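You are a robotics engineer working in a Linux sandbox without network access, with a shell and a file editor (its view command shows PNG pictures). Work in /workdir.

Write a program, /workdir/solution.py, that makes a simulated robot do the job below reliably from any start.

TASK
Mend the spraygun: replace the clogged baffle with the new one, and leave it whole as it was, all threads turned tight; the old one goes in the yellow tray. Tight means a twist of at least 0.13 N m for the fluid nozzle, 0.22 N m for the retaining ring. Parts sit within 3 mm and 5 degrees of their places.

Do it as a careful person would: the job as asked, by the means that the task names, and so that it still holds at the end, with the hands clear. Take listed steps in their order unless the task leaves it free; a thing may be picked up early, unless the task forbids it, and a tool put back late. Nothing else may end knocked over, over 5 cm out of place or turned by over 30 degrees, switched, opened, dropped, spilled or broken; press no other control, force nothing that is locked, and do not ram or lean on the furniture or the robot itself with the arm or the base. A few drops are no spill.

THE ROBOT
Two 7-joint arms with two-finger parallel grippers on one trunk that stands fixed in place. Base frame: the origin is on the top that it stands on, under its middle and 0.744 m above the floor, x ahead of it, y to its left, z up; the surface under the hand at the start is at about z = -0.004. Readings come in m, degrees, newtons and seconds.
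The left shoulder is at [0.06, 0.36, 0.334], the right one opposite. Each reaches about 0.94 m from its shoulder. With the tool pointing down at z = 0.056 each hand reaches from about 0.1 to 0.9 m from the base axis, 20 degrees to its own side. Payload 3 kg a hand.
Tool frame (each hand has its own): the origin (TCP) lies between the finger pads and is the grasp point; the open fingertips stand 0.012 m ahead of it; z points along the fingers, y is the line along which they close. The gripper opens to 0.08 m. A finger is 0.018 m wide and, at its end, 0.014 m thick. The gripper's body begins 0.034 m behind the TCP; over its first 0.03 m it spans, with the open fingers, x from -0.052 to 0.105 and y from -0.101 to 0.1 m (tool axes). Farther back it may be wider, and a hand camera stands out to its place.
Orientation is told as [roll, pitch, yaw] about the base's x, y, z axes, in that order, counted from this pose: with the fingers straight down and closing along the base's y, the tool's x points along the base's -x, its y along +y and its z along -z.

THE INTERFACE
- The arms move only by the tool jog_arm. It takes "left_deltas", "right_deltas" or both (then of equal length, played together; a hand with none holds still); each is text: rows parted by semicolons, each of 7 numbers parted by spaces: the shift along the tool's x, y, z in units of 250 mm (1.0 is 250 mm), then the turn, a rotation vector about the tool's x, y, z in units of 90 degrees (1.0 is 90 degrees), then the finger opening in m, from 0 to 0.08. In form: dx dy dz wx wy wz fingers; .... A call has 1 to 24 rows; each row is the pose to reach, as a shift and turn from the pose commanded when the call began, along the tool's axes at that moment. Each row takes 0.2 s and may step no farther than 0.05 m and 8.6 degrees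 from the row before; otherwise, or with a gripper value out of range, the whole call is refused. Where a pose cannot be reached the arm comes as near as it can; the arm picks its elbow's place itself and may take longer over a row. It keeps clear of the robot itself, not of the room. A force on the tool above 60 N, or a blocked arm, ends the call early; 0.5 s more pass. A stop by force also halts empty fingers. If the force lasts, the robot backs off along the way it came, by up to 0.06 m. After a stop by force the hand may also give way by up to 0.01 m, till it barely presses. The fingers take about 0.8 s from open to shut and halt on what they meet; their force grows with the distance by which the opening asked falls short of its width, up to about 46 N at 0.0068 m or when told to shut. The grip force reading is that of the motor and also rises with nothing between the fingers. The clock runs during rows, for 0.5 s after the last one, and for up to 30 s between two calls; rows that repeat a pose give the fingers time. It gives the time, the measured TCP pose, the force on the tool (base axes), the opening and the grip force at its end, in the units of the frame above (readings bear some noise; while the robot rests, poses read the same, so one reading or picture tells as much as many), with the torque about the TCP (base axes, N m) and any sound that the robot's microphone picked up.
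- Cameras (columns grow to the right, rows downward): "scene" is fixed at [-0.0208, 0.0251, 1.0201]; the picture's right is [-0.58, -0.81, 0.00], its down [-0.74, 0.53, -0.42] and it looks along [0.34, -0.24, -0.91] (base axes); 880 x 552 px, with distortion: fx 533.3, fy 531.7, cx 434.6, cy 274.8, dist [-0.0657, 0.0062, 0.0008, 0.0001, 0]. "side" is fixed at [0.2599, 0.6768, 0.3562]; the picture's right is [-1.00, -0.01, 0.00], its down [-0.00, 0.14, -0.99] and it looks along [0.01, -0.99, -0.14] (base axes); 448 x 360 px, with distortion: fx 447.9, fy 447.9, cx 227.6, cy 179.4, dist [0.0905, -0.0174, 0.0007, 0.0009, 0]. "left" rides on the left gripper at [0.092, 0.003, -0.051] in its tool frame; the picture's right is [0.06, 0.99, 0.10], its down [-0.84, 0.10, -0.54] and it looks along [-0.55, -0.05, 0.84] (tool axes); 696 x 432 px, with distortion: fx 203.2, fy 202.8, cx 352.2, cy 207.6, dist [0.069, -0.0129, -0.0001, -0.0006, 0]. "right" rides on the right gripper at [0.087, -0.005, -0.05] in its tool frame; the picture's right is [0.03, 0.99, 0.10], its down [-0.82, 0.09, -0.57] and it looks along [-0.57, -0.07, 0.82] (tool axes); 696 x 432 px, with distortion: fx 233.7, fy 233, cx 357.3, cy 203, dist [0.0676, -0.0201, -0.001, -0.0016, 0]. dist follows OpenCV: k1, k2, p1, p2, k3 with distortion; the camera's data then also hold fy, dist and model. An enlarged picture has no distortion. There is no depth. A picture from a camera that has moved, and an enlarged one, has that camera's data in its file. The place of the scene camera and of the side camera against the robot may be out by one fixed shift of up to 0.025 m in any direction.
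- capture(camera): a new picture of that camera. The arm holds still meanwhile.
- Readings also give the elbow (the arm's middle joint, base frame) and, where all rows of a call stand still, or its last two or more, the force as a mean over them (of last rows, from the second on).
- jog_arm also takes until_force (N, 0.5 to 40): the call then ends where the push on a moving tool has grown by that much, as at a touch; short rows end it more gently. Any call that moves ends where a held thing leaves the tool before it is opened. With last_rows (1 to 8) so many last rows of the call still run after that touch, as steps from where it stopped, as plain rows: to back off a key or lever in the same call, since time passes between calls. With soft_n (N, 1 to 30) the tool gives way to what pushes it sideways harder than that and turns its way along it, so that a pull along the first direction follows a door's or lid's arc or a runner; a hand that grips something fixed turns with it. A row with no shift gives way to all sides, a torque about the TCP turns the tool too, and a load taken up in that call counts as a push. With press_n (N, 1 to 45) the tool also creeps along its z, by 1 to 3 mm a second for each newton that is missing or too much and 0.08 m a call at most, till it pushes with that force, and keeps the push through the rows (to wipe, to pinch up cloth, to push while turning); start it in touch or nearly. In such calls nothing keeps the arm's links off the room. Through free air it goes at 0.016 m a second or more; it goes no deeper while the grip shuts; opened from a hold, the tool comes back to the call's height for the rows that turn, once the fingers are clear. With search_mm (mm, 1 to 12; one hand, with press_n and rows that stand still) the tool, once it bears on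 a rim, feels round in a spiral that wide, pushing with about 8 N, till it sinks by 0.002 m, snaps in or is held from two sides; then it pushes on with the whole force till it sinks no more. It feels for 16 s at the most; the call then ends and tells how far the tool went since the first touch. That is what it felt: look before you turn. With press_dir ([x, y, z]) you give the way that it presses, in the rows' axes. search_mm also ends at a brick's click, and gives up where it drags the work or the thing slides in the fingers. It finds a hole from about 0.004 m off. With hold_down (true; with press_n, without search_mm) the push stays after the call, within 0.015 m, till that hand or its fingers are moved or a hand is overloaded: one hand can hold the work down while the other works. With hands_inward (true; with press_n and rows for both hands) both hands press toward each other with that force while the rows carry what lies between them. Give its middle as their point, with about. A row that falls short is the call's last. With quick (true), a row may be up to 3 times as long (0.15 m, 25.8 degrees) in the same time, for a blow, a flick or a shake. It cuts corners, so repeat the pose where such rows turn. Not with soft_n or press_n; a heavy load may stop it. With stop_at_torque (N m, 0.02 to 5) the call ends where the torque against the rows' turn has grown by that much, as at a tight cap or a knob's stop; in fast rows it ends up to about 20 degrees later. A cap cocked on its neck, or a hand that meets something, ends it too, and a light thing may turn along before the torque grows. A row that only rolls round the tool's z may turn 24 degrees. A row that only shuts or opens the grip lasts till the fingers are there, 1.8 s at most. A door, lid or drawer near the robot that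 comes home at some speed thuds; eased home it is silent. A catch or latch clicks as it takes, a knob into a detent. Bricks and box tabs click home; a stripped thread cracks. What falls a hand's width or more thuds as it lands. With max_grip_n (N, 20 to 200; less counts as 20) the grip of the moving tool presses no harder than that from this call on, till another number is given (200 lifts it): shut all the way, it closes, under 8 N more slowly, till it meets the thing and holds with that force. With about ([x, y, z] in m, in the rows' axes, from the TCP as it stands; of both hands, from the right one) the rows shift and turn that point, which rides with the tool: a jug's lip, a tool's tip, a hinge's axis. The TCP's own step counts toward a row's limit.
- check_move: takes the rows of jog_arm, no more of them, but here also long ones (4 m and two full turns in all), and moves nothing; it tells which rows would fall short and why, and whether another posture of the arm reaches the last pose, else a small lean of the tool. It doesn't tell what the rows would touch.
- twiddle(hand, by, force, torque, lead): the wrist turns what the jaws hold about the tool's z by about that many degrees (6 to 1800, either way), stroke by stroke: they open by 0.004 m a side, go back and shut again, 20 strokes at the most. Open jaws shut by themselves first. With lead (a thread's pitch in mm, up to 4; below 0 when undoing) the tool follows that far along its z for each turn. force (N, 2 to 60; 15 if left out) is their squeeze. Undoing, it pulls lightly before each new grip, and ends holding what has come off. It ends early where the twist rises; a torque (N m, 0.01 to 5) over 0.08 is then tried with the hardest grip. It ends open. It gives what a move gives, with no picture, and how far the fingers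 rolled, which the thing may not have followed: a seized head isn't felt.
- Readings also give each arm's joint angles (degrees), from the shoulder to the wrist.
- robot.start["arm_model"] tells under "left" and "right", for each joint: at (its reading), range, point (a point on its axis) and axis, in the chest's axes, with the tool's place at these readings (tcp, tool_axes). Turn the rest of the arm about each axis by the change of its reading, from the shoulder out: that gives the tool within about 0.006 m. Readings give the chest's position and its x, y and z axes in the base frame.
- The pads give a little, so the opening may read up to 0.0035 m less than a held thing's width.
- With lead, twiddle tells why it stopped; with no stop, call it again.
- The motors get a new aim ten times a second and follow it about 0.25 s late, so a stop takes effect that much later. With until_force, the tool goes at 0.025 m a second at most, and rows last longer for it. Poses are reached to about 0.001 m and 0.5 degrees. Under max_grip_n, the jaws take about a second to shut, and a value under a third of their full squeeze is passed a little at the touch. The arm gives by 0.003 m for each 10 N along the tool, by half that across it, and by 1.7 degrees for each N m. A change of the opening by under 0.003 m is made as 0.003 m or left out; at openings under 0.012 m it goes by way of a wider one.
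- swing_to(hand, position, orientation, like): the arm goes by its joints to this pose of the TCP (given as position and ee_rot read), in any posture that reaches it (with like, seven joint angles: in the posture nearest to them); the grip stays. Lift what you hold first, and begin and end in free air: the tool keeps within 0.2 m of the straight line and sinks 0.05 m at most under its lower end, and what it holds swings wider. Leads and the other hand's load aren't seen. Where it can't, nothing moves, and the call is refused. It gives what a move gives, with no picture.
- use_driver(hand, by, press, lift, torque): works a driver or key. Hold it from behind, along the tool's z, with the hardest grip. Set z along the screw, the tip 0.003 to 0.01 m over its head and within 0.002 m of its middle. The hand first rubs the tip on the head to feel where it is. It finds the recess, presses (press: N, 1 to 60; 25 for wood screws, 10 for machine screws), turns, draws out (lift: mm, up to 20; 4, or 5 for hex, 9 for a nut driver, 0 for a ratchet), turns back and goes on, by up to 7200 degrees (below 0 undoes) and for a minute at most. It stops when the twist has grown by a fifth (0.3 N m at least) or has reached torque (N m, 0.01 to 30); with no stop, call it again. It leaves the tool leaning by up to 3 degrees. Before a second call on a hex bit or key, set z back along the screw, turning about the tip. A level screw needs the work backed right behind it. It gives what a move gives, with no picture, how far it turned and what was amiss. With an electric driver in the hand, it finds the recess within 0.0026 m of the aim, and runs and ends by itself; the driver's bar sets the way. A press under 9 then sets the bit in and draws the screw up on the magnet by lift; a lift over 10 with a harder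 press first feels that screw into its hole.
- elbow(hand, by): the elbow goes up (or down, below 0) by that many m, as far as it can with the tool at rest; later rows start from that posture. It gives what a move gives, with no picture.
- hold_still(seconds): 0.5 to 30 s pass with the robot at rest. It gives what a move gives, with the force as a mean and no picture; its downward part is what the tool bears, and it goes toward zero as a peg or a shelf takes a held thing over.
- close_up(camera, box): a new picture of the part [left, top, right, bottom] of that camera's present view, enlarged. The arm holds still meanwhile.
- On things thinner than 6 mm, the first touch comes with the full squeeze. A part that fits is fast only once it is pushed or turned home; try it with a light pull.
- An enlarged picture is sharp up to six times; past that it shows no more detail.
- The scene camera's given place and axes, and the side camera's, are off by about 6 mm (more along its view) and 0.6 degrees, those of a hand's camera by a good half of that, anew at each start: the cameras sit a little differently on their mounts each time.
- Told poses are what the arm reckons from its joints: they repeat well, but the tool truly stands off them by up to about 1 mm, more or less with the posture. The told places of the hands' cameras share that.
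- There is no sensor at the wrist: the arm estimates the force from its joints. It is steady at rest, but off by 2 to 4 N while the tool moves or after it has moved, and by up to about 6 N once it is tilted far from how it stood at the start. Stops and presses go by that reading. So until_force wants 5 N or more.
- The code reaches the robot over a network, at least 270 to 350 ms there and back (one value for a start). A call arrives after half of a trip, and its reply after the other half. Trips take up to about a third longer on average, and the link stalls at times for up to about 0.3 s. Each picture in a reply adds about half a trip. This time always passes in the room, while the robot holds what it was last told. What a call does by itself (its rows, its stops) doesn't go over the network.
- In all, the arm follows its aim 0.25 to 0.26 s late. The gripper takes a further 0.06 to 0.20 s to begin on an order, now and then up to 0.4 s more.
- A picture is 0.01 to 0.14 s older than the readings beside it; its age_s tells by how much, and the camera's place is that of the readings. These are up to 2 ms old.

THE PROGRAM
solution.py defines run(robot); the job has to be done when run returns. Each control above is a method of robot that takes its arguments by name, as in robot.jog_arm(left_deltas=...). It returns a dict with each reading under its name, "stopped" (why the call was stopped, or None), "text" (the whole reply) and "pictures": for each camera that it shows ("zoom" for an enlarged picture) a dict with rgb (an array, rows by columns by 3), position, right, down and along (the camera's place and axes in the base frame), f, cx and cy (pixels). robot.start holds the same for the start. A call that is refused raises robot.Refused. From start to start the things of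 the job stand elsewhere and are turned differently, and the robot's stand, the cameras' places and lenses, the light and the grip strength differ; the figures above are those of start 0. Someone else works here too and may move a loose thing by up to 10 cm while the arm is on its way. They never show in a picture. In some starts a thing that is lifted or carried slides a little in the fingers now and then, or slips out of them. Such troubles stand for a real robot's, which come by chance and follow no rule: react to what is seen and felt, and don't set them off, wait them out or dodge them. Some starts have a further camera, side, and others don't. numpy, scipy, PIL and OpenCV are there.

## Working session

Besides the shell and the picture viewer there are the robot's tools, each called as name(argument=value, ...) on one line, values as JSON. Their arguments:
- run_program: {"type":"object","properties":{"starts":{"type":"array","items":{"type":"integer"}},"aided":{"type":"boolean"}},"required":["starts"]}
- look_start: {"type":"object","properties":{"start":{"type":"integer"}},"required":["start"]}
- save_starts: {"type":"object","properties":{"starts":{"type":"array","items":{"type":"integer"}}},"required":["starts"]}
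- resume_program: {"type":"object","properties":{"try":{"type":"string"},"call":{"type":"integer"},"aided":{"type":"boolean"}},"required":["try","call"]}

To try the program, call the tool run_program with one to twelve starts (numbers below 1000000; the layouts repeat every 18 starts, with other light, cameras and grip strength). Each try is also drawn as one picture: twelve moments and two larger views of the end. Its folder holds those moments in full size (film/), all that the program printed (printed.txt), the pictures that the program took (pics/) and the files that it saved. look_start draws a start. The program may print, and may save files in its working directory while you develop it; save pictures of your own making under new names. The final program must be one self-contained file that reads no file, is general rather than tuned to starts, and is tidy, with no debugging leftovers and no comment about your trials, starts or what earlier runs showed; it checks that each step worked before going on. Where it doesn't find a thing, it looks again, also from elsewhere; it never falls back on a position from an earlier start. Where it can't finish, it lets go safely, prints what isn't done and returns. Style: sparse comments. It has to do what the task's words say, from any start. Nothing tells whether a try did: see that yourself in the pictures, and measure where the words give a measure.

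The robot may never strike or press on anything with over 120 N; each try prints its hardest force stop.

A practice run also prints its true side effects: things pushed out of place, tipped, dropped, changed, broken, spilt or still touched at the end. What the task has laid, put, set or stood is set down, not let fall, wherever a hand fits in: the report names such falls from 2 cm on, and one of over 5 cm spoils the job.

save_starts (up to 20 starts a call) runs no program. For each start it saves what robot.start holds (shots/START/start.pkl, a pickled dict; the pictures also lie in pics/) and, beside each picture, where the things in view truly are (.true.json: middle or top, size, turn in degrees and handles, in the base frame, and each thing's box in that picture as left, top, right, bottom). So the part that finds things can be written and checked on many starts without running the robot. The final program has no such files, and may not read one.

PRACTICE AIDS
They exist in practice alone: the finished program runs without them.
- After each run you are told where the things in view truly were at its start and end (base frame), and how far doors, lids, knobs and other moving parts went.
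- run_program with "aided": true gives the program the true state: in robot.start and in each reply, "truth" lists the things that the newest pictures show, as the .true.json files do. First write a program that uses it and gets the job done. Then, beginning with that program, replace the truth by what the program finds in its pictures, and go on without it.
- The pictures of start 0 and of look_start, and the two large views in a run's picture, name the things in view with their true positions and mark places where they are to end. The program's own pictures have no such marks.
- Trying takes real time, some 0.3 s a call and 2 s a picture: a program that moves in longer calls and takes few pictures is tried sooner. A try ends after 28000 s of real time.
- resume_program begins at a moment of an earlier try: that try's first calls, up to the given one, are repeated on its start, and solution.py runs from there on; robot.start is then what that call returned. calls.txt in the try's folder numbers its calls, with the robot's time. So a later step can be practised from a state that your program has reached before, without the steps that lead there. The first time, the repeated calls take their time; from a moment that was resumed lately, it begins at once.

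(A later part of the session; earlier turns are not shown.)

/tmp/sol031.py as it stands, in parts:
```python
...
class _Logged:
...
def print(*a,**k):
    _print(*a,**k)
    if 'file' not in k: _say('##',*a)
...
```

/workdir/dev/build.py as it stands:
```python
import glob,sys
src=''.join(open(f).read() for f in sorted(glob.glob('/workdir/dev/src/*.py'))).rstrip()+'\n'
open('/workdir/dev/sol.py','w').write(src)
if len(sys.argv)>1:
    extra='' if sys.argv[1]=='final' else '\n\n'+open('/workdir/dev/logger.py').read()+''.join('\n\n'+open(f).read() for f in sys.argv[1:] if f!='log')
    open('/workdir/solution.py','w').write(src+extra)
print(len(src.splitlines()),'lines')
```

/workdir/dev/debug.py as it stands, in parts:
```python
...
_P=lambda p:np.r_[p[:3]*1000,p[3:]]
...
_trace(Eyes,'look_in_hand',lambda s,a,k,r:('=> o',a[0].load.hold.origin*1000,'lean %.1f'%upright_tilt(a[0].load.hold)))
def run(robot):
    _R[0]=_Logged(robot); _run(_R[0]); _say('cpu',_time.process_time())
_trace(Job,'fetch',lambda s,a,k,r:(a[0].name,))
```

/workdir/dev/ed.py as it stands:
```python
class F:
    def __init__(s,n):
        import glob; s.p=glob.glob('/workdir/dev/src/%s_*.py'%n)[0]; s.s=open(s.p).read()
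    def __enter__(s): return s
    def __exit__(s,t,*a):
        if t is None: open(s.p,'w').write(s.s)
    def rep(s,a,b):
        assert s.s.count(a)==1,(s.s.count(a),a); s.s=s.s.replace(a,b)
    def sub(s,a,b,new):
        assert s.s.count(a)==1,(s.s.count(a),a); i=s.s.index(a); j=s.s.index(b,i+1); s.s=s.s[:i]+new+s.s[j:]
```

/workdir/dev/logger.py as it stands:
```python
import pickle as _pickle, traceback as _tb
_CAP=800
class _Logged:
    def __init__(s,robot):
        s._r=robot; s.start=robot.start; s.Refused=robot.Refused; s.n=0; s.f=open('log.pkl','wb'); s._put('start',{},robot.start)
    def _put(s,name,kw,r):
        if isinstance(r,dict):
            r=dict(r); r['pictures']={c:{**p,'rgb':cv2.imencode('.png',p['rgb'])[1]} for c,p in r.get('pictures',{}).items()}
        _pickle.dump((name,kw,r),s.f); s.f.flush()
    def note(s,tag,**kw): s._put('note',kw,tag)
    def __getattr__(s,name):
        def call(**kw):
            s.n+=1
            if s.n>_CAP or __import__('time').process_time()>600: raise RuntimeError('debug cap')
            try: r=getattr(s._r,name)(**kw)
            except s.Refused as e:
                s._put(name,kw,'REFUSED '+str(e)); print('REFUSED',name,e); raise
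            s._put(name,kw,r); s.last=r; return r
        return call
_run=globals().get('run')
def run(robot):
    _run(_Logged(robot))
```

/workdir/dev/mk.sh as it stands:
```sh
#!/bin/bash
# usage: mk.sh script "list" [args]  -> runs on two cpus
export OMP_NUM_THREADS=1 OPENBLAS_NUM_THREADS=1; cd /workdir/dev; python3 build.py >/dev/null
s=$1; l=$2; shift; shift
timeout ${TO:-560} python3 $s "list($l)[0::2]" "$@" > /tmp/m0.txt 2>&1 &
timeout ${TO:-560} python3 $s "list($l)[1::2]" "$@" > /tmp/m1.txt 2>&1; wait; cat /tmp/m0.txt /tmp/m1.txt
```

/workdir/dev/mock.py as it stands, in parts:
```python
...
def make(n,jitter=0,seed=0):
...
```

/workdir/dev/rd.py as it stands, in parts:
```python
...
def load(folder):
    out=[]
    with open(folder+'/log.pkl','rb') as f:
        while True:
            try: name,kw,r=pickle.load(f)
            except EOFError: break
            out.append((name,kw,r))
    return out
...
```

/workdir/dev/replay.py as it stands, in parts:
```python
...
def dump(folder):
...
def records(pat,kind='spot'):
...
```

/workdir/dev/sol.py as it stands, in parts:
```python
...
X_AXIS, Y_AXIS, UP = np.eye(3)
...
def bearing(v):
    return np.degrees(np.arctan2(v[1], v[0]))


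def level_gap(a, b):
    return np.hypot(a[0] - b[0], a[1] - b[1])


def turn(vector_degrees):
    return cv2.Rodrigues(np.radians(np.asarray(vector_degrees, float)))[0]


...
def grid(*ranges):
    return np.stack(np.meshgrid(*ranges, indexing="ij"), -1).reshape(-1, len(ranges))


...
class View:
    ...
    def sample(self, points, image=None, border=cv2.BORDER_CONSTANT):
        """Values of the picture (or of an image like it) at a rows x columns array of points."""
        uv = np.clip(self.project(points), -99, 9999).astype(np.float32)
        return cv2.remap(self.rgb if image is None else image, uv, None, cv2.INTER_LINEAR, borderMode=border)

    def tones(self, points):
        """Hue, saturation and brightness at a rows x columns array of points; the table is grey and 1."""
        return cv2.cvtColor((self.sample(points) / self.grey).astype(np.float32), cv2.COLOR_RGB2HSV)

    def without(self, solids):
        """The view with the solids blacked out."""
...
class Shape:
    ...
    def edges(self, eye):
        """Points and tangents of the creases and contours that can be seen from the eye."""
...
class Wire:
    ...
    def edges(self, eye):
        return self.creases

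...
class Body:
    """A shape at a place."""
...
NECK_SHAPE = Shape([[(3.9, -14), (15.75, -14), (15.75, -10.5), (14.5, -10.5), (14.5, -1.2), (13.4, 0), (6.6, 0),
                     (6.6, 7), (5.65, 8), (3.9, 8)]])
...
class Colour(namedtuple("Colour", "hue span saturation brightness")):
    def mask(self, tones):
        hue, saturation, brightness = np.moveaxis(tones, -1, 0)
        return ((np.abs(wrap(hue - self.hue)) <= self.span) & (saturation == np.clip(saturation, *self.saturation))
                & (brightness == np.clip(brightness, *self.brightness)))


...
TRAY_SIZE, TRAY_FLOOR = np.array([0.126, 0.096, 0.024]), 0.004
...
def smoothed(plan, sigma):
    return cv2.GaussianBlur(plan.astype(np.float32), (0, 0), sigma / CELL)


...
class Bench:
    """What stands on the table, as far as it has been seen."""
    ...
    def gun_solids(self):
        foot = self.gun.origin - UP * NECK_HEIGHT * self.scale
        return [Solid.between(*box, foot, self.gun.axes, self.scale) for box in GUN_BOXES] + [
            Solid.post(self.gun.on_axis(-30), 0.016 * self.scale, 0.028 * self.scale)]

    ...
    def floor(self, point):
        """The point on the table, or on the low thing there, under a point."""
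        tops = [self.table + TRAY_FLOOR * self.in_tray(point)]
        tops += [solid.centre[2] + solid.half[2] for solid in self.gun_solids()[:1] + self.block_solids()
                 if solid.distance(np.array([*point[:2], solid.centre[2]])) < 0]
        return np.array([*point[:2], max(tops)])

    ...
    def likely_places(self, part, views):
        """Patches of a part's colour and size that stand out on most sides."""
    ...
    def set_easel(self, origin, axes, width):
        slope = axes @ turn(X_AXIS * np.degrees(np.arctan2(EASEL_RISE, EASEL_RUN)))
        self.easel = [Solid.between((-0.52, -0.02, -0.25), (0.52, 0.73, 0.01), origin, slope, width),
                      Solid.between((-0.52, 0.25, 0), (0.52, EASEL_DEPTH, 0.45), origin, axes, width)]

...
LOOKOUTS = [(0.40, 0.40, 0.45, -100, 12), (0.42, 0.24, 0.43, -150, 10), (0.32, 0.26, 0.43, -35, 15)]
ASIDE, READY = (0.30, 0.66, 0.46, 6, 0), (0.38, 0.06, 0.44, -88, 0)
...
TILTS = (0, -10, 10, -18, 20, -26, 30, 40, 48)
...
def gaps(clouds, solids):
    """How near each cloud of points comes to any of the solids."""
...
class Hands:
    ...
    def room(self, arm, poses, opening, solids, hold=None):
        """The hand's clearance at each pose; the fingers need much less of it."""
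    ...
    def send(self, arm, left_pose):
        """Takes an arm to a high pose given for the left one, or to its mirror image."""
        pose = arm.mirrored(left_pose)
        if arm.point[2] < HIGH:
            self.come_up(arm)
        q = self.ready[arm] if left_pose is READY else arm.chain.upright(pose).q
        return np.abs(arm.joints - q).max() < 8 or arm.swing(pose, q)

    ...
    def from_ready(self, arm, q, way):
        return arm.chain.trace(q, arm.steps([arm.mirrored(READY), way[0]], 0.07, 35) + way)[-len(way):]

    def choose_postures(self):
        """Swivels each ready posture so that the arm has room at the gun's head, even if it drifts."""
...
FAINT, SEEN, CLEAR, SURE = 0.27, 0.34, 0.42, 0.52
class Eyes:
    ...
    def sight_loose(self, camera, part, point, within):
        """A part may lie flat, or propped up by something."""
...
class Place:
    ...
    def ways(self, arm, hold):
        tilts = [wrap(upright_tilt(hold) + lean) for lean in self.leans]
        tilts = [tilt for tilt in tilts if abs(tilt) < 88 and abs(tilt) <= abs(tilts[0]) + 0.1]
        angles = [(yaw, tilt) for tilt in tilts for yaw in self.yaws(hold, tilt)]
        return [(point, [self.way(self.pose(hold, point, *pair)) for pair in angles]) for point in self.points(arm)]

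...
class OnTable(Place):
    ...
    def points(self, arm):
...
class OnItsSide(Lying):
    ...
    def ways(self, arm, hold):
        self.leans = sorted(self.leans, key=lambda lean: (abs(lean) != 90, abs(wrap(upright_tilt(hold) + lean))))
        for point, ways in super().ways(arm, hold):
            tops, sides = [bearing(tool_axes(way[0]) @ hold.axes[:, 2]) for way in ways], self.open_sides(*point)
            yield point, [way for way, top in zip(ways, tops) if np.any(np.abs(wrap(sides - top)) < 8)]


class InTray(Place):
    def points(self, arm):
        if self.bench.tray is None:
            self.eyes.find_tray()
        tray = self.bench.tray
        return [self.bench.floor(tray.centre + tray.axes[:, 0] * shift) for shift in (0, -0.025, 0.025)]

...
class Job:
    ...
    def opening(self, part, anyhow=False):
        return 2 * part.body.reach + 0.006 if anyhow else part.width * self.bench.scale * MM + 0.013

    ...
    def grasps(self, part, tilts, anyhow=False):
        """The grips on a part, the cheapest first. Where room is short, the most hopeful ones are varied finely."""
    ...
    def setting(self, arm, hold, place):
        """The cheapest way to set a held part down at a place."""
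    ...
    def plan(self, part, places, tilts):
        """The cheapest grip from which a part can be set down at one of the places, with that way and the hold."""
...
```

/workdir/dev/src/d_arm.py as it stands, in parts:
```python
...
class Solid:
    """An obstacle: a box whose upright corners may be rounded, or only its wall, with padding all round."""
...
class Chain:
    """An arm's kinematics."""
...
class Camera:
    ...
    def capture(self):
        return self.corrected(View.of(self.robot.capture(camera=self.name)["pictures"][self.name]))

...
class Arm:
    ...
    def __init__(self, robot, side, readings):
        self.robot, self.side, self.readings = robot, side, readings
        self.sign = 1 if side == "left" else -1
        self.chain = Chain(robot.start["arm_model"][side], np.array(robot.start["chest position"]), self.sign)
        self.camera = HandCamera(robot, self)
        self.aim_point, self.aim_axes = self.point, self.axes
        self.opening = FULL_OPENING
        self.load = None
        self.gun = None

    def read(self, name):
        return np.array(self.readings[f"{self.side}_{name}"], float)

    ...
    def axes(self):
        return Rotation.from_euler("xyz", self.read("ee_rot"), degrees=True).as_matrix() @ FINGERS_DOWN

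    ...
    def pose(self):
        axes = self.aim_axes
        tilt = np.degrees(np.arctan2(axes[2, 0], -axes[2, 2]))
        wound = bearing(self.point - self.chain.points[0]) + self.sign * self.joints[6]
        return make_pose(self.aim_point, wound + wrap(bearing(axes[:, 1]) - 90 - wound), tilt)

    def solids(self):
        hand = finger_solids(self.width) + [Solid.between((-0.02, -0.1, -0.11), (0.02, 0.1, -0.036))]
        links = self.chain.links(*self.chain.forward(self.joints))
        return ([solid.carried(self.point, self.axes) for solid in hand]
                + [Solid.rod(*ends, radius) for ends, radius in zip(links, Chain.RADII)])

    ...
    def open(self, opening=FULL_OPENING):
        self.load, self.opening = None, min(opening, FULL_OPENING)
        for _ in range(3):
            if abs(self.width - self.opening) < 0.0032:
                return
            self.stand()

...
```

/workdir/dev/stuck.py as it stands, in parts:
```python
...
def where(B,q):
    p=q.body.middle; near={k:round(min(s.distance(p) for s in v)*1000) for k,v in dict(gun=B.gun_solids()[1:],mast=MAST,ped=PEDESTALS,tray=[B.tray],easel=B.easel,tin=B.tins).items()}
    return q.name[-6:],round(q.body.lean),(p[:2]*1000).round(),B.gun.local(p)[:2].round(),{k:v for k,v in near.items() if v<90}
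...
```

```bash
cd /workdir/dev; cat > /tmp/t34.py <<'EOF'
import sys; sys.path.insert(0,'/workdir/dev')
from mock import *
for n in (12,):
    R,J,B=make(n); H=J.hands; print(n,B.tray.centre,bearing(B.tray.axes[:,0]))
    for q in (B.ring,B.cap,B.nozzle): q.body=None
    G=J.grasps(B.old,TILTS); print([(g.arm.side[0],round(g.cost),round(g.way[0][4])) for g in G][::3])
    for u in (-.035,-.02,0,.02,.035):
      for v in (-.02,0,.02):
        P=InTray(J.eyes,B.old); p=B.floor(B.tray.centre+B.tray.axes@[u,v,0]); P.points=lambda arm:[p]
        r=J.plan(B.old,[P],TILTS)
        if not r: print(u,v,p[:2],None); continue
        g,way,hold=r; po=H.from_ready(g.arm,H.ready[g.arm],way)
        print(u,v,p[:2],g.arm.side,round(g.cost),round(g.way[0][4]),'set',round(J.setting(g.arm,hold,P).cost),way[-1][3:],'spare %.1f'%min(x.spare for x in po),'room %.0f'%(H.room(g.arm,way,J.opening(B.old),B.solids([B.old])).min()*1000),po[-1].q.round())
EOF
python3 /tmp/t34.py; grep -h "carry InTray" ../runs/0{35,37,39,40,42}_*/debug.txt | awk '{print $4}' | sort -n | tr '\n' ' '
```

```text
12 [ 0.038 -0.165  0.009] -99.0
[('r', 6, 0), ('r', 6, 0), ('r', 9, 10), ('l', 10, 10), ('r', 10, 10), ('r', 11, -10), ('l', 25, -18), ('r', 26, -18), ('r', 30, 20), ('l', 41, 20), ('l', 48, 20), ('r', 49, -26), ('l', 61, 30), ('l', 62, 30), ('l', 99, 40), ('l', 101, 40), ('r', 135, 48), ('l', 139, 48)]
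-0.035 -0.02 [ 0.024 -0.127] None
-0.035 0 [ 0.043 -0.13 ] right 30 20 set 111 [90. 20.] spare 3.5 room 5 [ 91.  12.   2. 170.   2.  19.   1.]
-0.035 0.02 [ 0.063 -0.134] None
-0.02 -0.02 [ 0.021 -0.142] None
-0.02 0 [ 0.041 -0.145] left 31 20 set 102 [ 0. 20.] spare 21.7 room 5 [100.  31.  -9. 129.  53.  31.  43.]
-0.02 0.02 [ 0.061 -0.148] left 9 10 set 115 [ 0. 10.] spare 22.1 room 7 [ 99.  31.  -8. 130.  38.  23.  57.]
0 -0.02 [ 0.018 -0.162] None
0 0 [ 0.038 -0.165] right 26 -18 set 109 [-30. -18.] spare 0.0 room 16 [ 45. -76. 120. 171.  99.  70.  90.]
0 0.02 [ 0.058 -0.168] None
0.02 -0.02 [ 0.015 -0.182] None
0.02 0 [ 0.035 -0.185] right 61 30 set 140 [135.  30.] spare 0.0 room 8 [138.  13. -29. 173. -18.  24.  -8.]
0.02 0.02 [ 0.055 -0.188] None
0.035 -0.02 [ 0.013 -0.196] None
0.035 0 [ 0.033 -0.2  ] None
0.035 0.02 [ 0.052 -0.203] None
0 0 0 0 0 0 0 0 0 0 0 0 0 1 2 3 3 3 4 4 4 5 5 6 6 6 7 7 9 9 10 11 12 17 18 20 20 21 23 33 37 50 50 54 55 57 58 61 67 71 72 75 79 86 124 191 246 
```

```bash
cd /workdir/dev; python3 - <<'EOF'
from ed import F
with F('d') as f:
    f.rep('''    STRETCHED, STRAIGHT = 42, 30
''','''    FOLDED, STRETCHED, STRAIGHT = 172, 42, 30
''')
    f.rep('''(self.limits[:, 1] - q).min(), (q[3] - self.STRETCHED) / 4)
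''','''(self.limits[:, 1] - q).min(),
                        3 * (self.FOLDED - q[3]), (q[3] - self.STRETCHED) / 4)
''')
with F('g') as f:
    f.rep('''        return [self.bench.floor(tray.centre + tray.axes[:, 0] * shift) for shift in (0, -0.025, 0.025)]
''','''        return [self.bench.floor(tray.centre + tray.axes @ (along, across, 0))
                for across, along in grid([0, -0.016, 0.016], [0, -0.022, 0.022])]
''')
    f.rep("15 * rank + 4","15 * rank ** 0.5 + 4")
    f.rep('''        for rank, (point, ways) in enumerate(place.ways(arm, hold)):
''','''        for rank, (point, ways) in enumerate(place.ways(arm, hold)):
            if best.cost < place.cost + 15 * rank ** 0.5:
                break
''')
    f.rep('''        return [(point, [self.way(self.pose(hold, point, *pair)) for pair in angles]) for point in self.points(arm)]
''','''        return ((point, [self.way(self.pose(hold, point, *pair)) for pair in angles]) for point in self.points(arm))
''')
    f.rep('''            if best.cost < place.cost + 15 * rank ** 0.5:
                break
''','''            extra = place.cost + 15 * rank ** 0.5
            if best.cost < extra:
                break
''')
    f.rep("cost += place.cost + 15 * rank ** 0.5 + 4","cost += extra + 4")
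EOF
./mk.sh mock.py "[12,0,3,15,9,2]" | grep -v LIMIT | cut -c1-420; pgrep -f replay.py | wc -l
```

```text
12 OK calls 258 44 fails 0 cpu 38  rin:l(-119,0)>OnTable(-105,0) cap:l(-119,10)>OnTable(-119,10) noz:r(120,0)>InRestnoz(135,0) clo:l(-90,20)>InTray(30,20) new:l(-119,10)>OnGun(-119,10) noz:r(135,0)>OnGun(119,0) noz:r(120,0) cap:l(-119,10)>OnGun(-119,10) rin:l(-105,0)>OnGun(-120,0) rin:l(-120,0) []
3 OK calls 245 40 fails 0 cpu 26  rin:l(-105,0)>OnTable(-59,0) cap:l(-105,0)>OnTable(-29,0) noz:l(-105,0)>InRestnoz(-75,0) clo:l(-104,-10)>InTray(-104,-9) new:l(-120,10)>OnGun(-105,10) noz:l(-75,0)>OnGun(-105,0) noz:l(-105,0) cap:l(-29,0)>OnGun(-104,0) rin:l(-60,0)>OnGun(-104,0) rin:l(-105,0) []
9 OK calls 258 43 fails 0 cpu 27  rin:r(120,0)>OnTable(105,0) cap:r(119,-10)>OnTable(150,-9) noz:r(120,0)>InRestnoz(120,0) clo:l(-105,20)>InTray(-240,20) new:r(180,0)>OnGun(120,0) noz:r(120,0)>OnGun(120,0) noz:r(120,0) cap:r(150,-10)>OnGun(120,-10) rin:r(104,0)>OnGun(120,0) rin:r(120,0) []
0 OK calls 245 40 fails 0 cpu 10  rin:l(-104,0)>OnTable(-60,0) cap:l(-104,0)>OnTable(-120,0) noz:l(-104,0)>InRestnoz(-75,0) clo:l(-104,0)>InTray(-135,0) new:l(-119,-25)>OnGun(-104,-25) noz:l(-75,0)>OnGun(-104,0) noz:l(-105,0) cap:l(-120,0)>OnGun(-105,0) rin:l(-60,0)>OnGun(-105,0) rin:l(-105,0) []
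15 OK calls 258 43 fails 0 cpu 19  rin:l(-120,0)>OnTable(-75,0) cap:l(-120,0)>OnTable(-150,0) noz:r(119,0)>InRestnoz(120,0) clo:l(-120,-10)>InTray(-119,-10) new:l(-225,-18)>OnGun(-119,-18) noz:r(120,0)>OnGun(120,0) noz:r(120,0) cap:r(195,-10)>OnGun(225,-10) rin:r(105,0)>OnGun(120,0) rin:r(120,0) []
2 OK calls 245 40 fails 0 cpu 12  rin:l(-105,0)>OnTable(-74,0) cap:l(-105,0)>OnTable(-75,0) noz:l(-105,0)>InRestnoz(-90,0) clo:l(-105,0)>InTray(-119,0) new:l*(-170,-26)>OnGun(-104,-26) noz:l(-90,0)>OnGun(-105,0) noz:l(-104,0) cap:l(-74,0)>OnGun(-104,0) rin:l(-74,0)>OnGun(-105,0) rin:l(-105,0) []
0
```

```bash
cd /workdir/dev; cat > t_places.py <<'EOF'
"""rank of the true place among likely_places, over logged surveys"""
import sys; sys.path.insert(0,'/workdir/dev'); pats=eval(sys.argv[1]); tag=sys.argv[2]; sys.argv=sys.argv[:1]
import pickle; from replay import records; from sol import *
out=[]
for pat in pats:
  seen={}
  for r in records(pat,'survey'):
    B=r['bench']
    if B.gun is None or B.tray is None: continue
    N=Bench()
    for old,new in zip(B.parts+[B.block],N.parts+[N.block]): new.body=old.body
    for k in ('table','scale','gun','tray','easel','tins'): setattr(N,k,getattr(B,k))
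    B=N
    for q in B.parts:
        t=r['truth'].get({'new baffle':'baffle'}.get(q.name,q.name))
        if not t or t['centre'][2]>.04 or t['centre'][2]<-.03: continue
        p=np.array(t['centre']); key=(r['run'],q.name,*(p[:2]*100).round()); seen[key]=seen.get(key,0)+1
        if seen[key]>2: continue
        P=B.likely_places(q,r['views'])
        out.append((r['run'],r['n'],q.name,next((k for k,(h,x,i) in enumerate(P) if level_gap(x,p)<.025),99)))
pickle.dump(out,open('/tmp/places_%s_%s.pkl'%(tag,pats[0][:3]),'wb'))
EOF
cat > /tmp/t31.py <<'EOF'
import pickle,glob,sys,collections,numpy as np
for tag in sys.argv[1:]:
    R=sum([pickle.load(open(f,'rb')) for f in sorted(glob.glob('/tmp/places_%s_*'%tag))],[]); D=collections.defaultdict(list)
    for r in R: D[r[2]].append(r)
    for k,v in D.items():
        a=np.array([r[3] for r in v]); print(tag,k,len(a),'first',(a==0).sum(),'<3',(a<3).sum(),'<8',(a<8).sum(),['%s:%d=%d'%(r[0],r[1],r[3]) for r in v if r[3]>=3][:12])
EOF
./mk.sh t_places.py "['030*','031*','035*','037*','039*','040*','042*']" old; python3 /tmp/t31.py old
```

```text
old new baffle 92 first 78 <3 80 <8 82 ['030_1:160=99', '030_5:80=99', '042_185:63=5', '042_185:83=99', '031_10:161=12', '031_16:234=99', '031_16:245=99', '031_6:134=99', '040_164:147=99', '040_172:170=5', '040_172:309=99', '040_172:330=26']
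old retaining ring 42 first 36 <3 39 <8 39 ['031_12:157=99', '031_17:185=99', '040_163:237=99']
old air cap 37 first 27 <3 29 <8 32 ['031_17:185=99', '031_3:158=99', '031_4:257=99', '040_163:237=99', '040_163:261=4', '040_166:382=12', '040_169:363=5', '040_172:170=7']
old fluid nozzle 37 first 5 <3 11 <8 23 ['030_0:154=5', '030_0:167=3', '030_1:160=99', '030_1:173=99', '030_2:196=20', '039_160:272=8', '039_160:288=3', '031_0:164=3', '031_0:271=4', '031_10:173=16', '031_12:171=7', '031_16:234=13']
old clogged baffle 30 first 28 <3 28 <8 28 ['031_12:240=99', '040_167:426=99']
```

```bash
cd /workdir/dev; python3 - <<'EOF'
from ed import F
with F('e') as f:
    f.rep('''            plan, coloured = np.log(view.sample(points) + np.float32(15)), part.colour.mask(view.tones(points))
''','''            plan = np.log(view.sample(points) + np.float32(15))
            coloured = part.colour.mask(unshaded(view.tones(points)))
''')
    f.rep('''def peaks(plan''','''def unshaded(tones):
    """A map of tones with its broad shadows lifted."""
    shade = cv2.medianBlur((200 * np.clip(tones[..., 2], 0.65, 1)).astype(np.uint8), 31) / 200
    return np.dstack([tones[..., :2], tones[..., 2] / shade])


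def peaks(plan''')
EOF
./mk.sh t_places.py "['030*','031*','035*','037*','039*','040*','042*']" sh; python3 - <<'EOF'
from ed import F
with F('e') as f:
    f.rep('''            clutter = view.without(tall).sample(points).max(-1) == 0
            for height, point in peaks(score * np.where(clutter, 0.3, 1), points, 1.5 * radius, 0.03)[:20]:
''','''            clutter = smoothed(view.without(tall).sample(points).max(-1) == 0, 0.005)
            for height, point in peaks(score * (1 - 0.8 * clutter), points, 1.5 * radius, 0.03)[:20]:
''')
EOF
./mk.sh t_places.py "['030*','031*','035*','037*','039*','040*','042*']" cl; python3 /tmp/t31.py sh cl
```

```text
sh new baffle 92 first 84 <3 84 <8 86 ['030_1:160=99', '030_5:80=3', '031_10:161=99', '031_16:234=12', '031_16:245=16', '040_172:170=7', '040_172:309=99', '040_172:330=28']
sh retaining ring 42 first 36 <3 39 <8 39 ['031_12:157=99', '031_17:185=99', '040_163:237=99']
sh air cap 37 first 27 <3 29 <8 32 ['031_17:185=99', '031_3:158=99', '031_4:257=99', '040_163:237=99', '040_163:261=4', '040_166:382=12', '040_169:363=5', '040_172:170=7']
sh fluid nozzle 37 first 5 <3 11 <8 23 ['030_0:154=5', '030_0:167=3', '030_1:160=99', '030_1:173=99', '030_2:196=20', '039_160:272=8', '039_160:288=3', '031_0:164=3', '031_0:271=4', '031_10:173=16', '031_12:171=7', '031_16:234=13']
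sh clogged baffle 30 first 28 <3 28 <8 28 ['031_12:240=99', '040_167:426=99']
cl new baffle 92 first 84 <3 84 <8 85 ['030_1:160=99', '030_5:80=7', '031_10:161=22', '031_16:234=18', '031_16:245=23', '040_172:170=11', '040_172:309=99', '040_172:330=45']
cl retaining ring 42 first 37 <3 39 <8 39 ['031_12:157=99', '031_17:185=99', '040_163:237=99']
cl air cap 37 first 26 <3 28 <8 32 ['031_17:185=99', '031_3:158=99', '031_4:257=99', '040_163:237=99', '040_163:261=4', '040_166:382=12', '040_166:397=5', '040_169:363=7', '040_172:170=7']
cl fluid nozzle 37 first 4 <3 9 <8 23 ['030_0:154=6', '030_0:167=3', '030_1:160=99', '030_1:173=99', '030_2:196=15', '039_160:272=3', '039_160:288=4', '031_0:164=3', '031_0:271=4', '031_10:161=5', '031_10:173=11', '031_12:171=7']
cl clogged baffle 30 first 28 <3 28 <8 28 ['031_12:240=99', '040_167:426=99']
```

```bash
cd /workdir/dev; python3 - <<'EOF'
from ed import F
with F('e') as f:
    f.rep('''            clutter = smoothed(view.without(tall).sample(points).max(-1) == 0, 0.005)
            for height, point in peaks(score * (1 - 0.8 * clutter), points, 1.5 * radius, 0.03)[:20]:
''','''            clutter = view.without(tall).sample(points).max(-1) == 0
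            for height, point in peaks(score * np.where(clutter, 0.3, 1), points, 1.5 * radius, 0.03)[:20]:
''')
with F('g') as f:
    f.rep('''        """The bodies that the cameras make out at likely places, the surest first."""
        found = []
        for _, point, i in places:
            seen = self.sight_loose(self.cameras[i], part, point, 0.026)
            if seen.support > FAINT:
                found.append(seen)
                if seen.support > SURE:
                    break
''','''        """The bodies that the cameras make out at likely places, the surest first; the gun has look-alike bits."""
        found = []
        for _, point, i in places:
            seen = self.sight_loose(self.cameras[i], part, point, 0.026)
            if seen.support > FAINT:
                sight_line = np.linspace(seen.body.middle, seen.edges.view.origin, 250)
                behind_gun = gaps(sight_line[None], self.bench.gun_solids())[0] < 0
                found.append(seen._replace(support=seen.support * 0.6 ** behind_gun))
                if found[-1].support > SURE:
                    break
''')
    f.rep("[None] * bool(last) + LOOKOUTS:","[None] * bool(last) + LOOKOUTS * 2:")
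EOF
cat > t_escape.py <<'EOF'
# debug: put the right arm in the folded posture by the pedestal, then let it come up
Chain.FOLDED=180
InTray.points=lambda s,arm:[s.bench.floor(s.bench.tray.centre+np.array([-.004,-.008,0]))] if arm.side=='right' else []
EOF
python3 build.py debug.py t_escape.py
```

```text
2336 lines
```

run_program(starts=[174,156,120], aided=true)

```text
start 174: the program ran to its end; ended at 1044 s after 397 calls; force stops 0; side effects: none; picture: runs/043_start174/film.png
truly, at the start (base frame, m): baffle middle [0.31, -0.06, 0.003], turned -169.0 degrees; air cap middle [0.136, -0.025, 0.169], turned -50.0 degrees; retaining ring middle [0.136, -0.025, 0.147], turned -50.0 degrees; yellow tray top [0.038, -0.165, 0.001], turned -99.0 degrees; leaflet middle [0.412, 0.073, 0.137], turned -53.0 degrees
truly, at the end (base frame, m): baffle middle [0.135, -0.026, 0.147], turned -98.0 degrees; air cap middle [0.136, -0.025, 0.169], turned -50.0 degrees; retaining ring middle [0.136, -0.025, 0.147], turned -176.0 degrees; clogged baffle middle [0.032, -0.178, 0.007], turned -65.0 degrees; yellow tray top [0.038, -0.165, 0.001], turned -99.0 degrees
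done: find the gun
done: find the new baffle
done: take the retaining ring off
done: take the air cap off
done: take the fluid nozzle out
done: put the clogged baffle in the tray
done: fit the new baffle
done: fit and tighten the fluid nozzle
done: fit the air cap
done: fit and tighten the retaining ring
done: see that the clogged baffle is in the tray

start 156: the program ran to its end; ended at 1112 s after 393 calls; force stops 0; side effects: none; picture: runs/043_start156/film.png
truly, at the start (base frame, m): baffle middle [0.31, -0.06, 0.003], turned -169.0 degrees; air cap middle [0.136, -0.025, 0.169], turned -50.0 degrees; retaining ring middle [0.136, -0.025, 0.147], turned -50.0 degrees; yellow tray top [0.038, -0.165, 0.001], turned -99.0 degrees; leaflet middle [0.412, 0.073, 0.137], turned -53.0 degrees
truly, at the end (base frame, m): baffle middle [0.136, -0.026, 0.147], turned -140.0 degrees; air cap middle [0.136, -0.025, 0.169], turned -50.0 degrees; retaining ring middle [0.136, -0.025, 0.147], turned -174.0 degrees; clogged baffle middle [0.031, -0.18, 0.007], turned 175.0 degrees; yellow tray top [0.038, -0.165, 0.001], turned -99.0 degrees
done: find the gun
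done: find the new baffle
done: take the retaining ring off
done: take the air cap off
done: take the fluid nozzle out
done: put the clogged baffle in the tray
the new baffle slipped out of the fingers; trying again
done: fit the new baffle
done: fit and tighten the fluid nozzle
the air cap slipped out of the fingers; trying again
done: fit the air cap
done: fit and tighten the retaining ring
done: see that the clogged baffle is in the tray

start 120: the program ran to its end; ended at 1157 s after 414 calls; force stops 0; side effects: none; picture: runs/043_start120/film.png
truly, at the start (base frame, m): baffle middle [0.31, -0.06, 0.003], turned -169.0 degrees; air cap middle [0.136, -0.025, 0.169], turned -50.0 degrees; retaining ring middle [0.136, -0.025, 0.147], turned -50.0 degrees; yellow tray top [0.038, -0.165, 0.001], turned -99.0 degrees; leaflet middle [0.412, 0.073, 0.137], turned -53.0 degrees
truly, at the end (base frame, m): baffle middle [0.136, -0.026, 0.147], turned -84.0 degrees; air cap middle [0.136, -0.026, 0.169], turned -50.0 degrees; retaining ring middle [0.136, -0.025, 0.147], turned -123.0 degrees; clogged baffle middle [0.033, -0.177, 0.007], turned 144.0 degrees; yellow tray top [0.038, -0.165, 0.001], turned -99.0 degrees
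done: find the gun
done: find the new baffle
done: take the retaining ring off
done: take the air cap off
done: take the fluid nozzle out
done: put the clogged baffle in the tray
done: fit the new baffle
done: fit and tighten the fluid nozzle
done: fit the air cap
done: fit and tighten the retaining ring
done: see that the clogged baffle is in the tray
```

```bash
cd /workdir/dev; grep -h "carry InTray" ../runs/043_*/debug.txt; grep -h "take_stock\|measure_head" ../runs/042_start174/debug.txt | cut -c1-200; python3 - <<'EOF'
import pickle
s=pickle.load(open('/workdir/runs/042_start174/log.pkl','rb'))[2]
L=[t for t in s['truth'] if t['name']=='leaflet'][0]
open('t_escape2.py','w').write('''_M=%r
_L=%r
def run(robot):
    st=dict(robot.start); st['arm_model']=_M; st['chest position']=%r; st.update({k:v for k,v in robot.hold_still(seconds=.5).items() if k.startswith(('left_','right_'))})
    st['pictures']={c:robot.capture(camera=c)['pictures'][c] for c in('scene','left','right')}
    robot=_R[0]=_Logged(robot); robot.start=st; J=Job(robot); B=J.bench; H=J.hands
    B.table,B.scale=-.0025,1.067; A=turn(UP*-50); o=[.136,-.025,B.table+.137*B.scale]
    B.head.body=Body(B.head.shape,o,A,B.scale); B.gun=Body(NECK_SHAPE,o,A,B.scale)
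    B.tray=Solid([.036,-.176,.0087],TRAY_SIZE/2,turn(UP*84),.012,wall=.006)
    ax=turn(UP*_L['yaw']); w=_L['size'][0]; B.set_easel(np.array([*_L['centre'][:2],B.table])-ax@[0,.23*w,0],ax,w)
    H.choose_postures(); arm=H.working=H.arms[1]; eo=H.edge_out
    def edge(a): eo(a); print('edge',_P(a.pose),a.joints,a.read('force'))
    H.edge_out=edge
    H.send(arm,READY); print(_P(arm.pose),arm.joints)
'''%(s['arm_model'],L,s['chest position']))
EOF
python3 build.py debug.py t_escape2.py
```

```text
[215] carry InTray 166 [  30.6 -174.7   19.   135.    31.1] t 1.3
[177] carry InTray 130 [  32.5 -179.2   19.9   60.    31.6]
[187] carry InTray 155 [  31.2 -177.2   18.9  135.    31. ] t 1.4
[33] measure_head left 2 (array([135.7, -25. , 143.6]), np.float64(129.6), np.float64(1.064)) [-0.9  0.7  6.6  0.3  0.1 -0.3] t 13.3
[49] measure_head right 2 (array([135.8, -25.2, 142.2]), np.float64(129.5), np.float64(1.07)) [ 1.3  4.8 -3.9  0.1 -0.2 -0.1] t 14.2
[62] take_stock table -3.3 gun -50.5 [12.5 -0.3  0.   0.   0.   0. ] easel [(array([462.2, 104.4,  98.4]), -53)] t 39.3
2336 lines
```

resume_program(try="042_start174", call=188, aided=true)

```text
start 174: the program ran to its end; ended at 535 s after 10 calls; force stops 0; side effects: none; picture: runs/044_start174/film.png
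truly, at the start (base frame, m): baffle middle [0.31, -0.06, 0.003], turned -169.0 degrees; air cap middle [0.136, -0.025, 0.169], turned -50.0 degrees; retaining ring middle [0.136, -0.025, 0.147], turned -50.0 degrees; yellow tray top [0.038, -0.165, 0.001], turned -99.0 degrees; leaflet middle [0.412, 0.073, 0.137], turned -53.0 degrees
truly, at the end (base frame, m): baffle middle [0.31, -0.06, 0.003], turned -169.0 degrees; air cap middle [0.22, 0.043, 0.014], turned -51.0 degrees; fluid nozzle middle [0.118, 0.17, 0.018], turned -133.0 degrees; retaining ring middle [0.348, -0.229, 0.01], turned 143.0 degrees; clogged baffle middle [0.033, -0.173, 0.007], turned 99.0 degrees; yellow tray top [0.038, -0.165, 0.001], turned -99.0 degrees; leaflet middle [0.412, 0.073, 0.137], turned -53.0 degrees
edge [  10.5 -158.    68.5  323.9  -34.7] [  80.2    0.5   32.9  168.5  -24.7   44.8 -187.8] [-0.4  2.8 -1.2]
[380. -60. 440.  88.   0.] [ 70.6 -24.2 -23.1 125.5  -9.4  77.1 -36.8]
```

```bash
cd /workdir/dev; TO=280 ./mk.sh mock.py "range(18)" | grep -v LIMIT | cut -c1-36 | tr '\n' ';'
```

```text
0 OK calls 245 40 fails 0 cpu 9  rin;2 OK calls 245 40 fails 0 cpu 11  ri;4 OK calls 252 42 fails 0 cpu 10  ri;6 OK calls 290 50 fails 0 cpu 27  ri;8 OK calls 249 42 fails 0 cpu 14  ri;10 OK calls 278 46 fails 0 cpu 18  r;12 OK calls 258 44 fails 0 cpu 35  r;14 OK calls 254 42 fails 0 cpu 26  r;16 OK calls 250 43 fails 0 cpu 18  r;1 OK calls 265 43 fails 0 cpu 12  ri;3 OK calls 245 40 fails 0 cpu 23  ri;5 OK calls 297 51 fails 0 cpu 31  ri;7 OK calls 248 40 fails 0 cpu 23  ri;9 OK calls 258 43 fails 0 cpu 25  ri;11 OK calls 269 45 fails 0 cpu 10  r;13 OK calls 262 46 fails 0 cpu 16  r;15 OK calls 258 43 fails 0 cpu 18  r;17 OK calls 249 41 fails 0 cpu 10  r;
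```

```bash
cd /workdir/dev; ./mk.sh stuck.py "$(cat stuck.txt)" rake | grep -v " ok " | cut -c1-130; rm -rf src_v8; cp -r src src_v8; python3 build.py final; awk 'length>120' ../solution.py
```

```text
186 STUCK baffle 0 [139. -55.] [-4. 30.] {'gun': 25} 9s
81 STUCK baffle 0 [ 78. -19.] [ 110. -117.] {'mast': 25, 'tray': 89} 7s
153 STUCK baffle 0 [93. -6.] [  97. -103.] {'gun': 80, 'mast': 38} 9s
1138 STUCK baffle 0 [170. -71.] [-20. -10.] {'gun': 16} 9s
1230 STUCK nozzle 95 [124. -26.] [25. 23.] {'gun': 14, 'mast': 72} 2s
1254 STUCK baffle 0 [ 83. -89.] [ 14. -78.] {'gun': 71, 'mast': 67, 'tray': 19} 12s
1268 STUCK baffle 90 [305. -42.] [-48.  12.] {'gun': 24, 'easel': 53} 1s
1145 STUCK baffle 0 [ 360. -173.] [-7. 17.] {'gun': 17} 8s
1219 STUCK ir cap 95 [ 57. -69.] [ -1. -69.] {'gun': 64, 'mast': 34} 2s
1237 STUCK nozzle 95 [ 148. -123.] [ 88. -38.] {'gun': 16} 2s
1261 STUCK baffle 0 [67. 56.] [-37. -27.] {'gun': 26, 'mast': 33} 10s
freed 17
-4 STUCK nozzle 95 [  98. -281.] [-180.  -35.] {'ped': -14} 1s
1158 STUCK baffle 0 [57. 37.] [108.  32.] {'gun': 22, 'mast': 13} 11s
1192 STUCK g ring 180 [139. -67.] [-42. -30.] {'gun': 26} 9s
1286 STUCK nozzle 95 [ 356. -119.] [22. 59.] {'gun': 53, 'easel': 13} 1s
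1095 STUCK g ring 0 [131. -13.] [ 21. -34.] {'gun': 25, 'mast': 77} 19@-90/20 27s
1171 STUCK nozzle 133 [ 59. -39.] [ 26. -88.] {'gun': 81, 'mast': 16} 2s
1203 STUCK g ring 0 [100.   3.] [  5. -61.] {'gun': 55, 'mast': 45} 9s
1221 STUCK ir cap 135 [134. -26.] [ 33. -33.] {'gun': 23, 'mast': 82} 2s
1255 STUCK baffle 0 [ 61. -50.] [-11. -56.] {'gun': 52, 'mast': 24} 10s
1273 STUCK baffle 0 [115.   8.] [-20.  15.] {'gun': 17, 'mast': 61} 10s
1289 STUCK nozzle 95 [ 388. -225.] [-55.  -7.] {'gun': 32} 1s
freed 17
2336 lines
```

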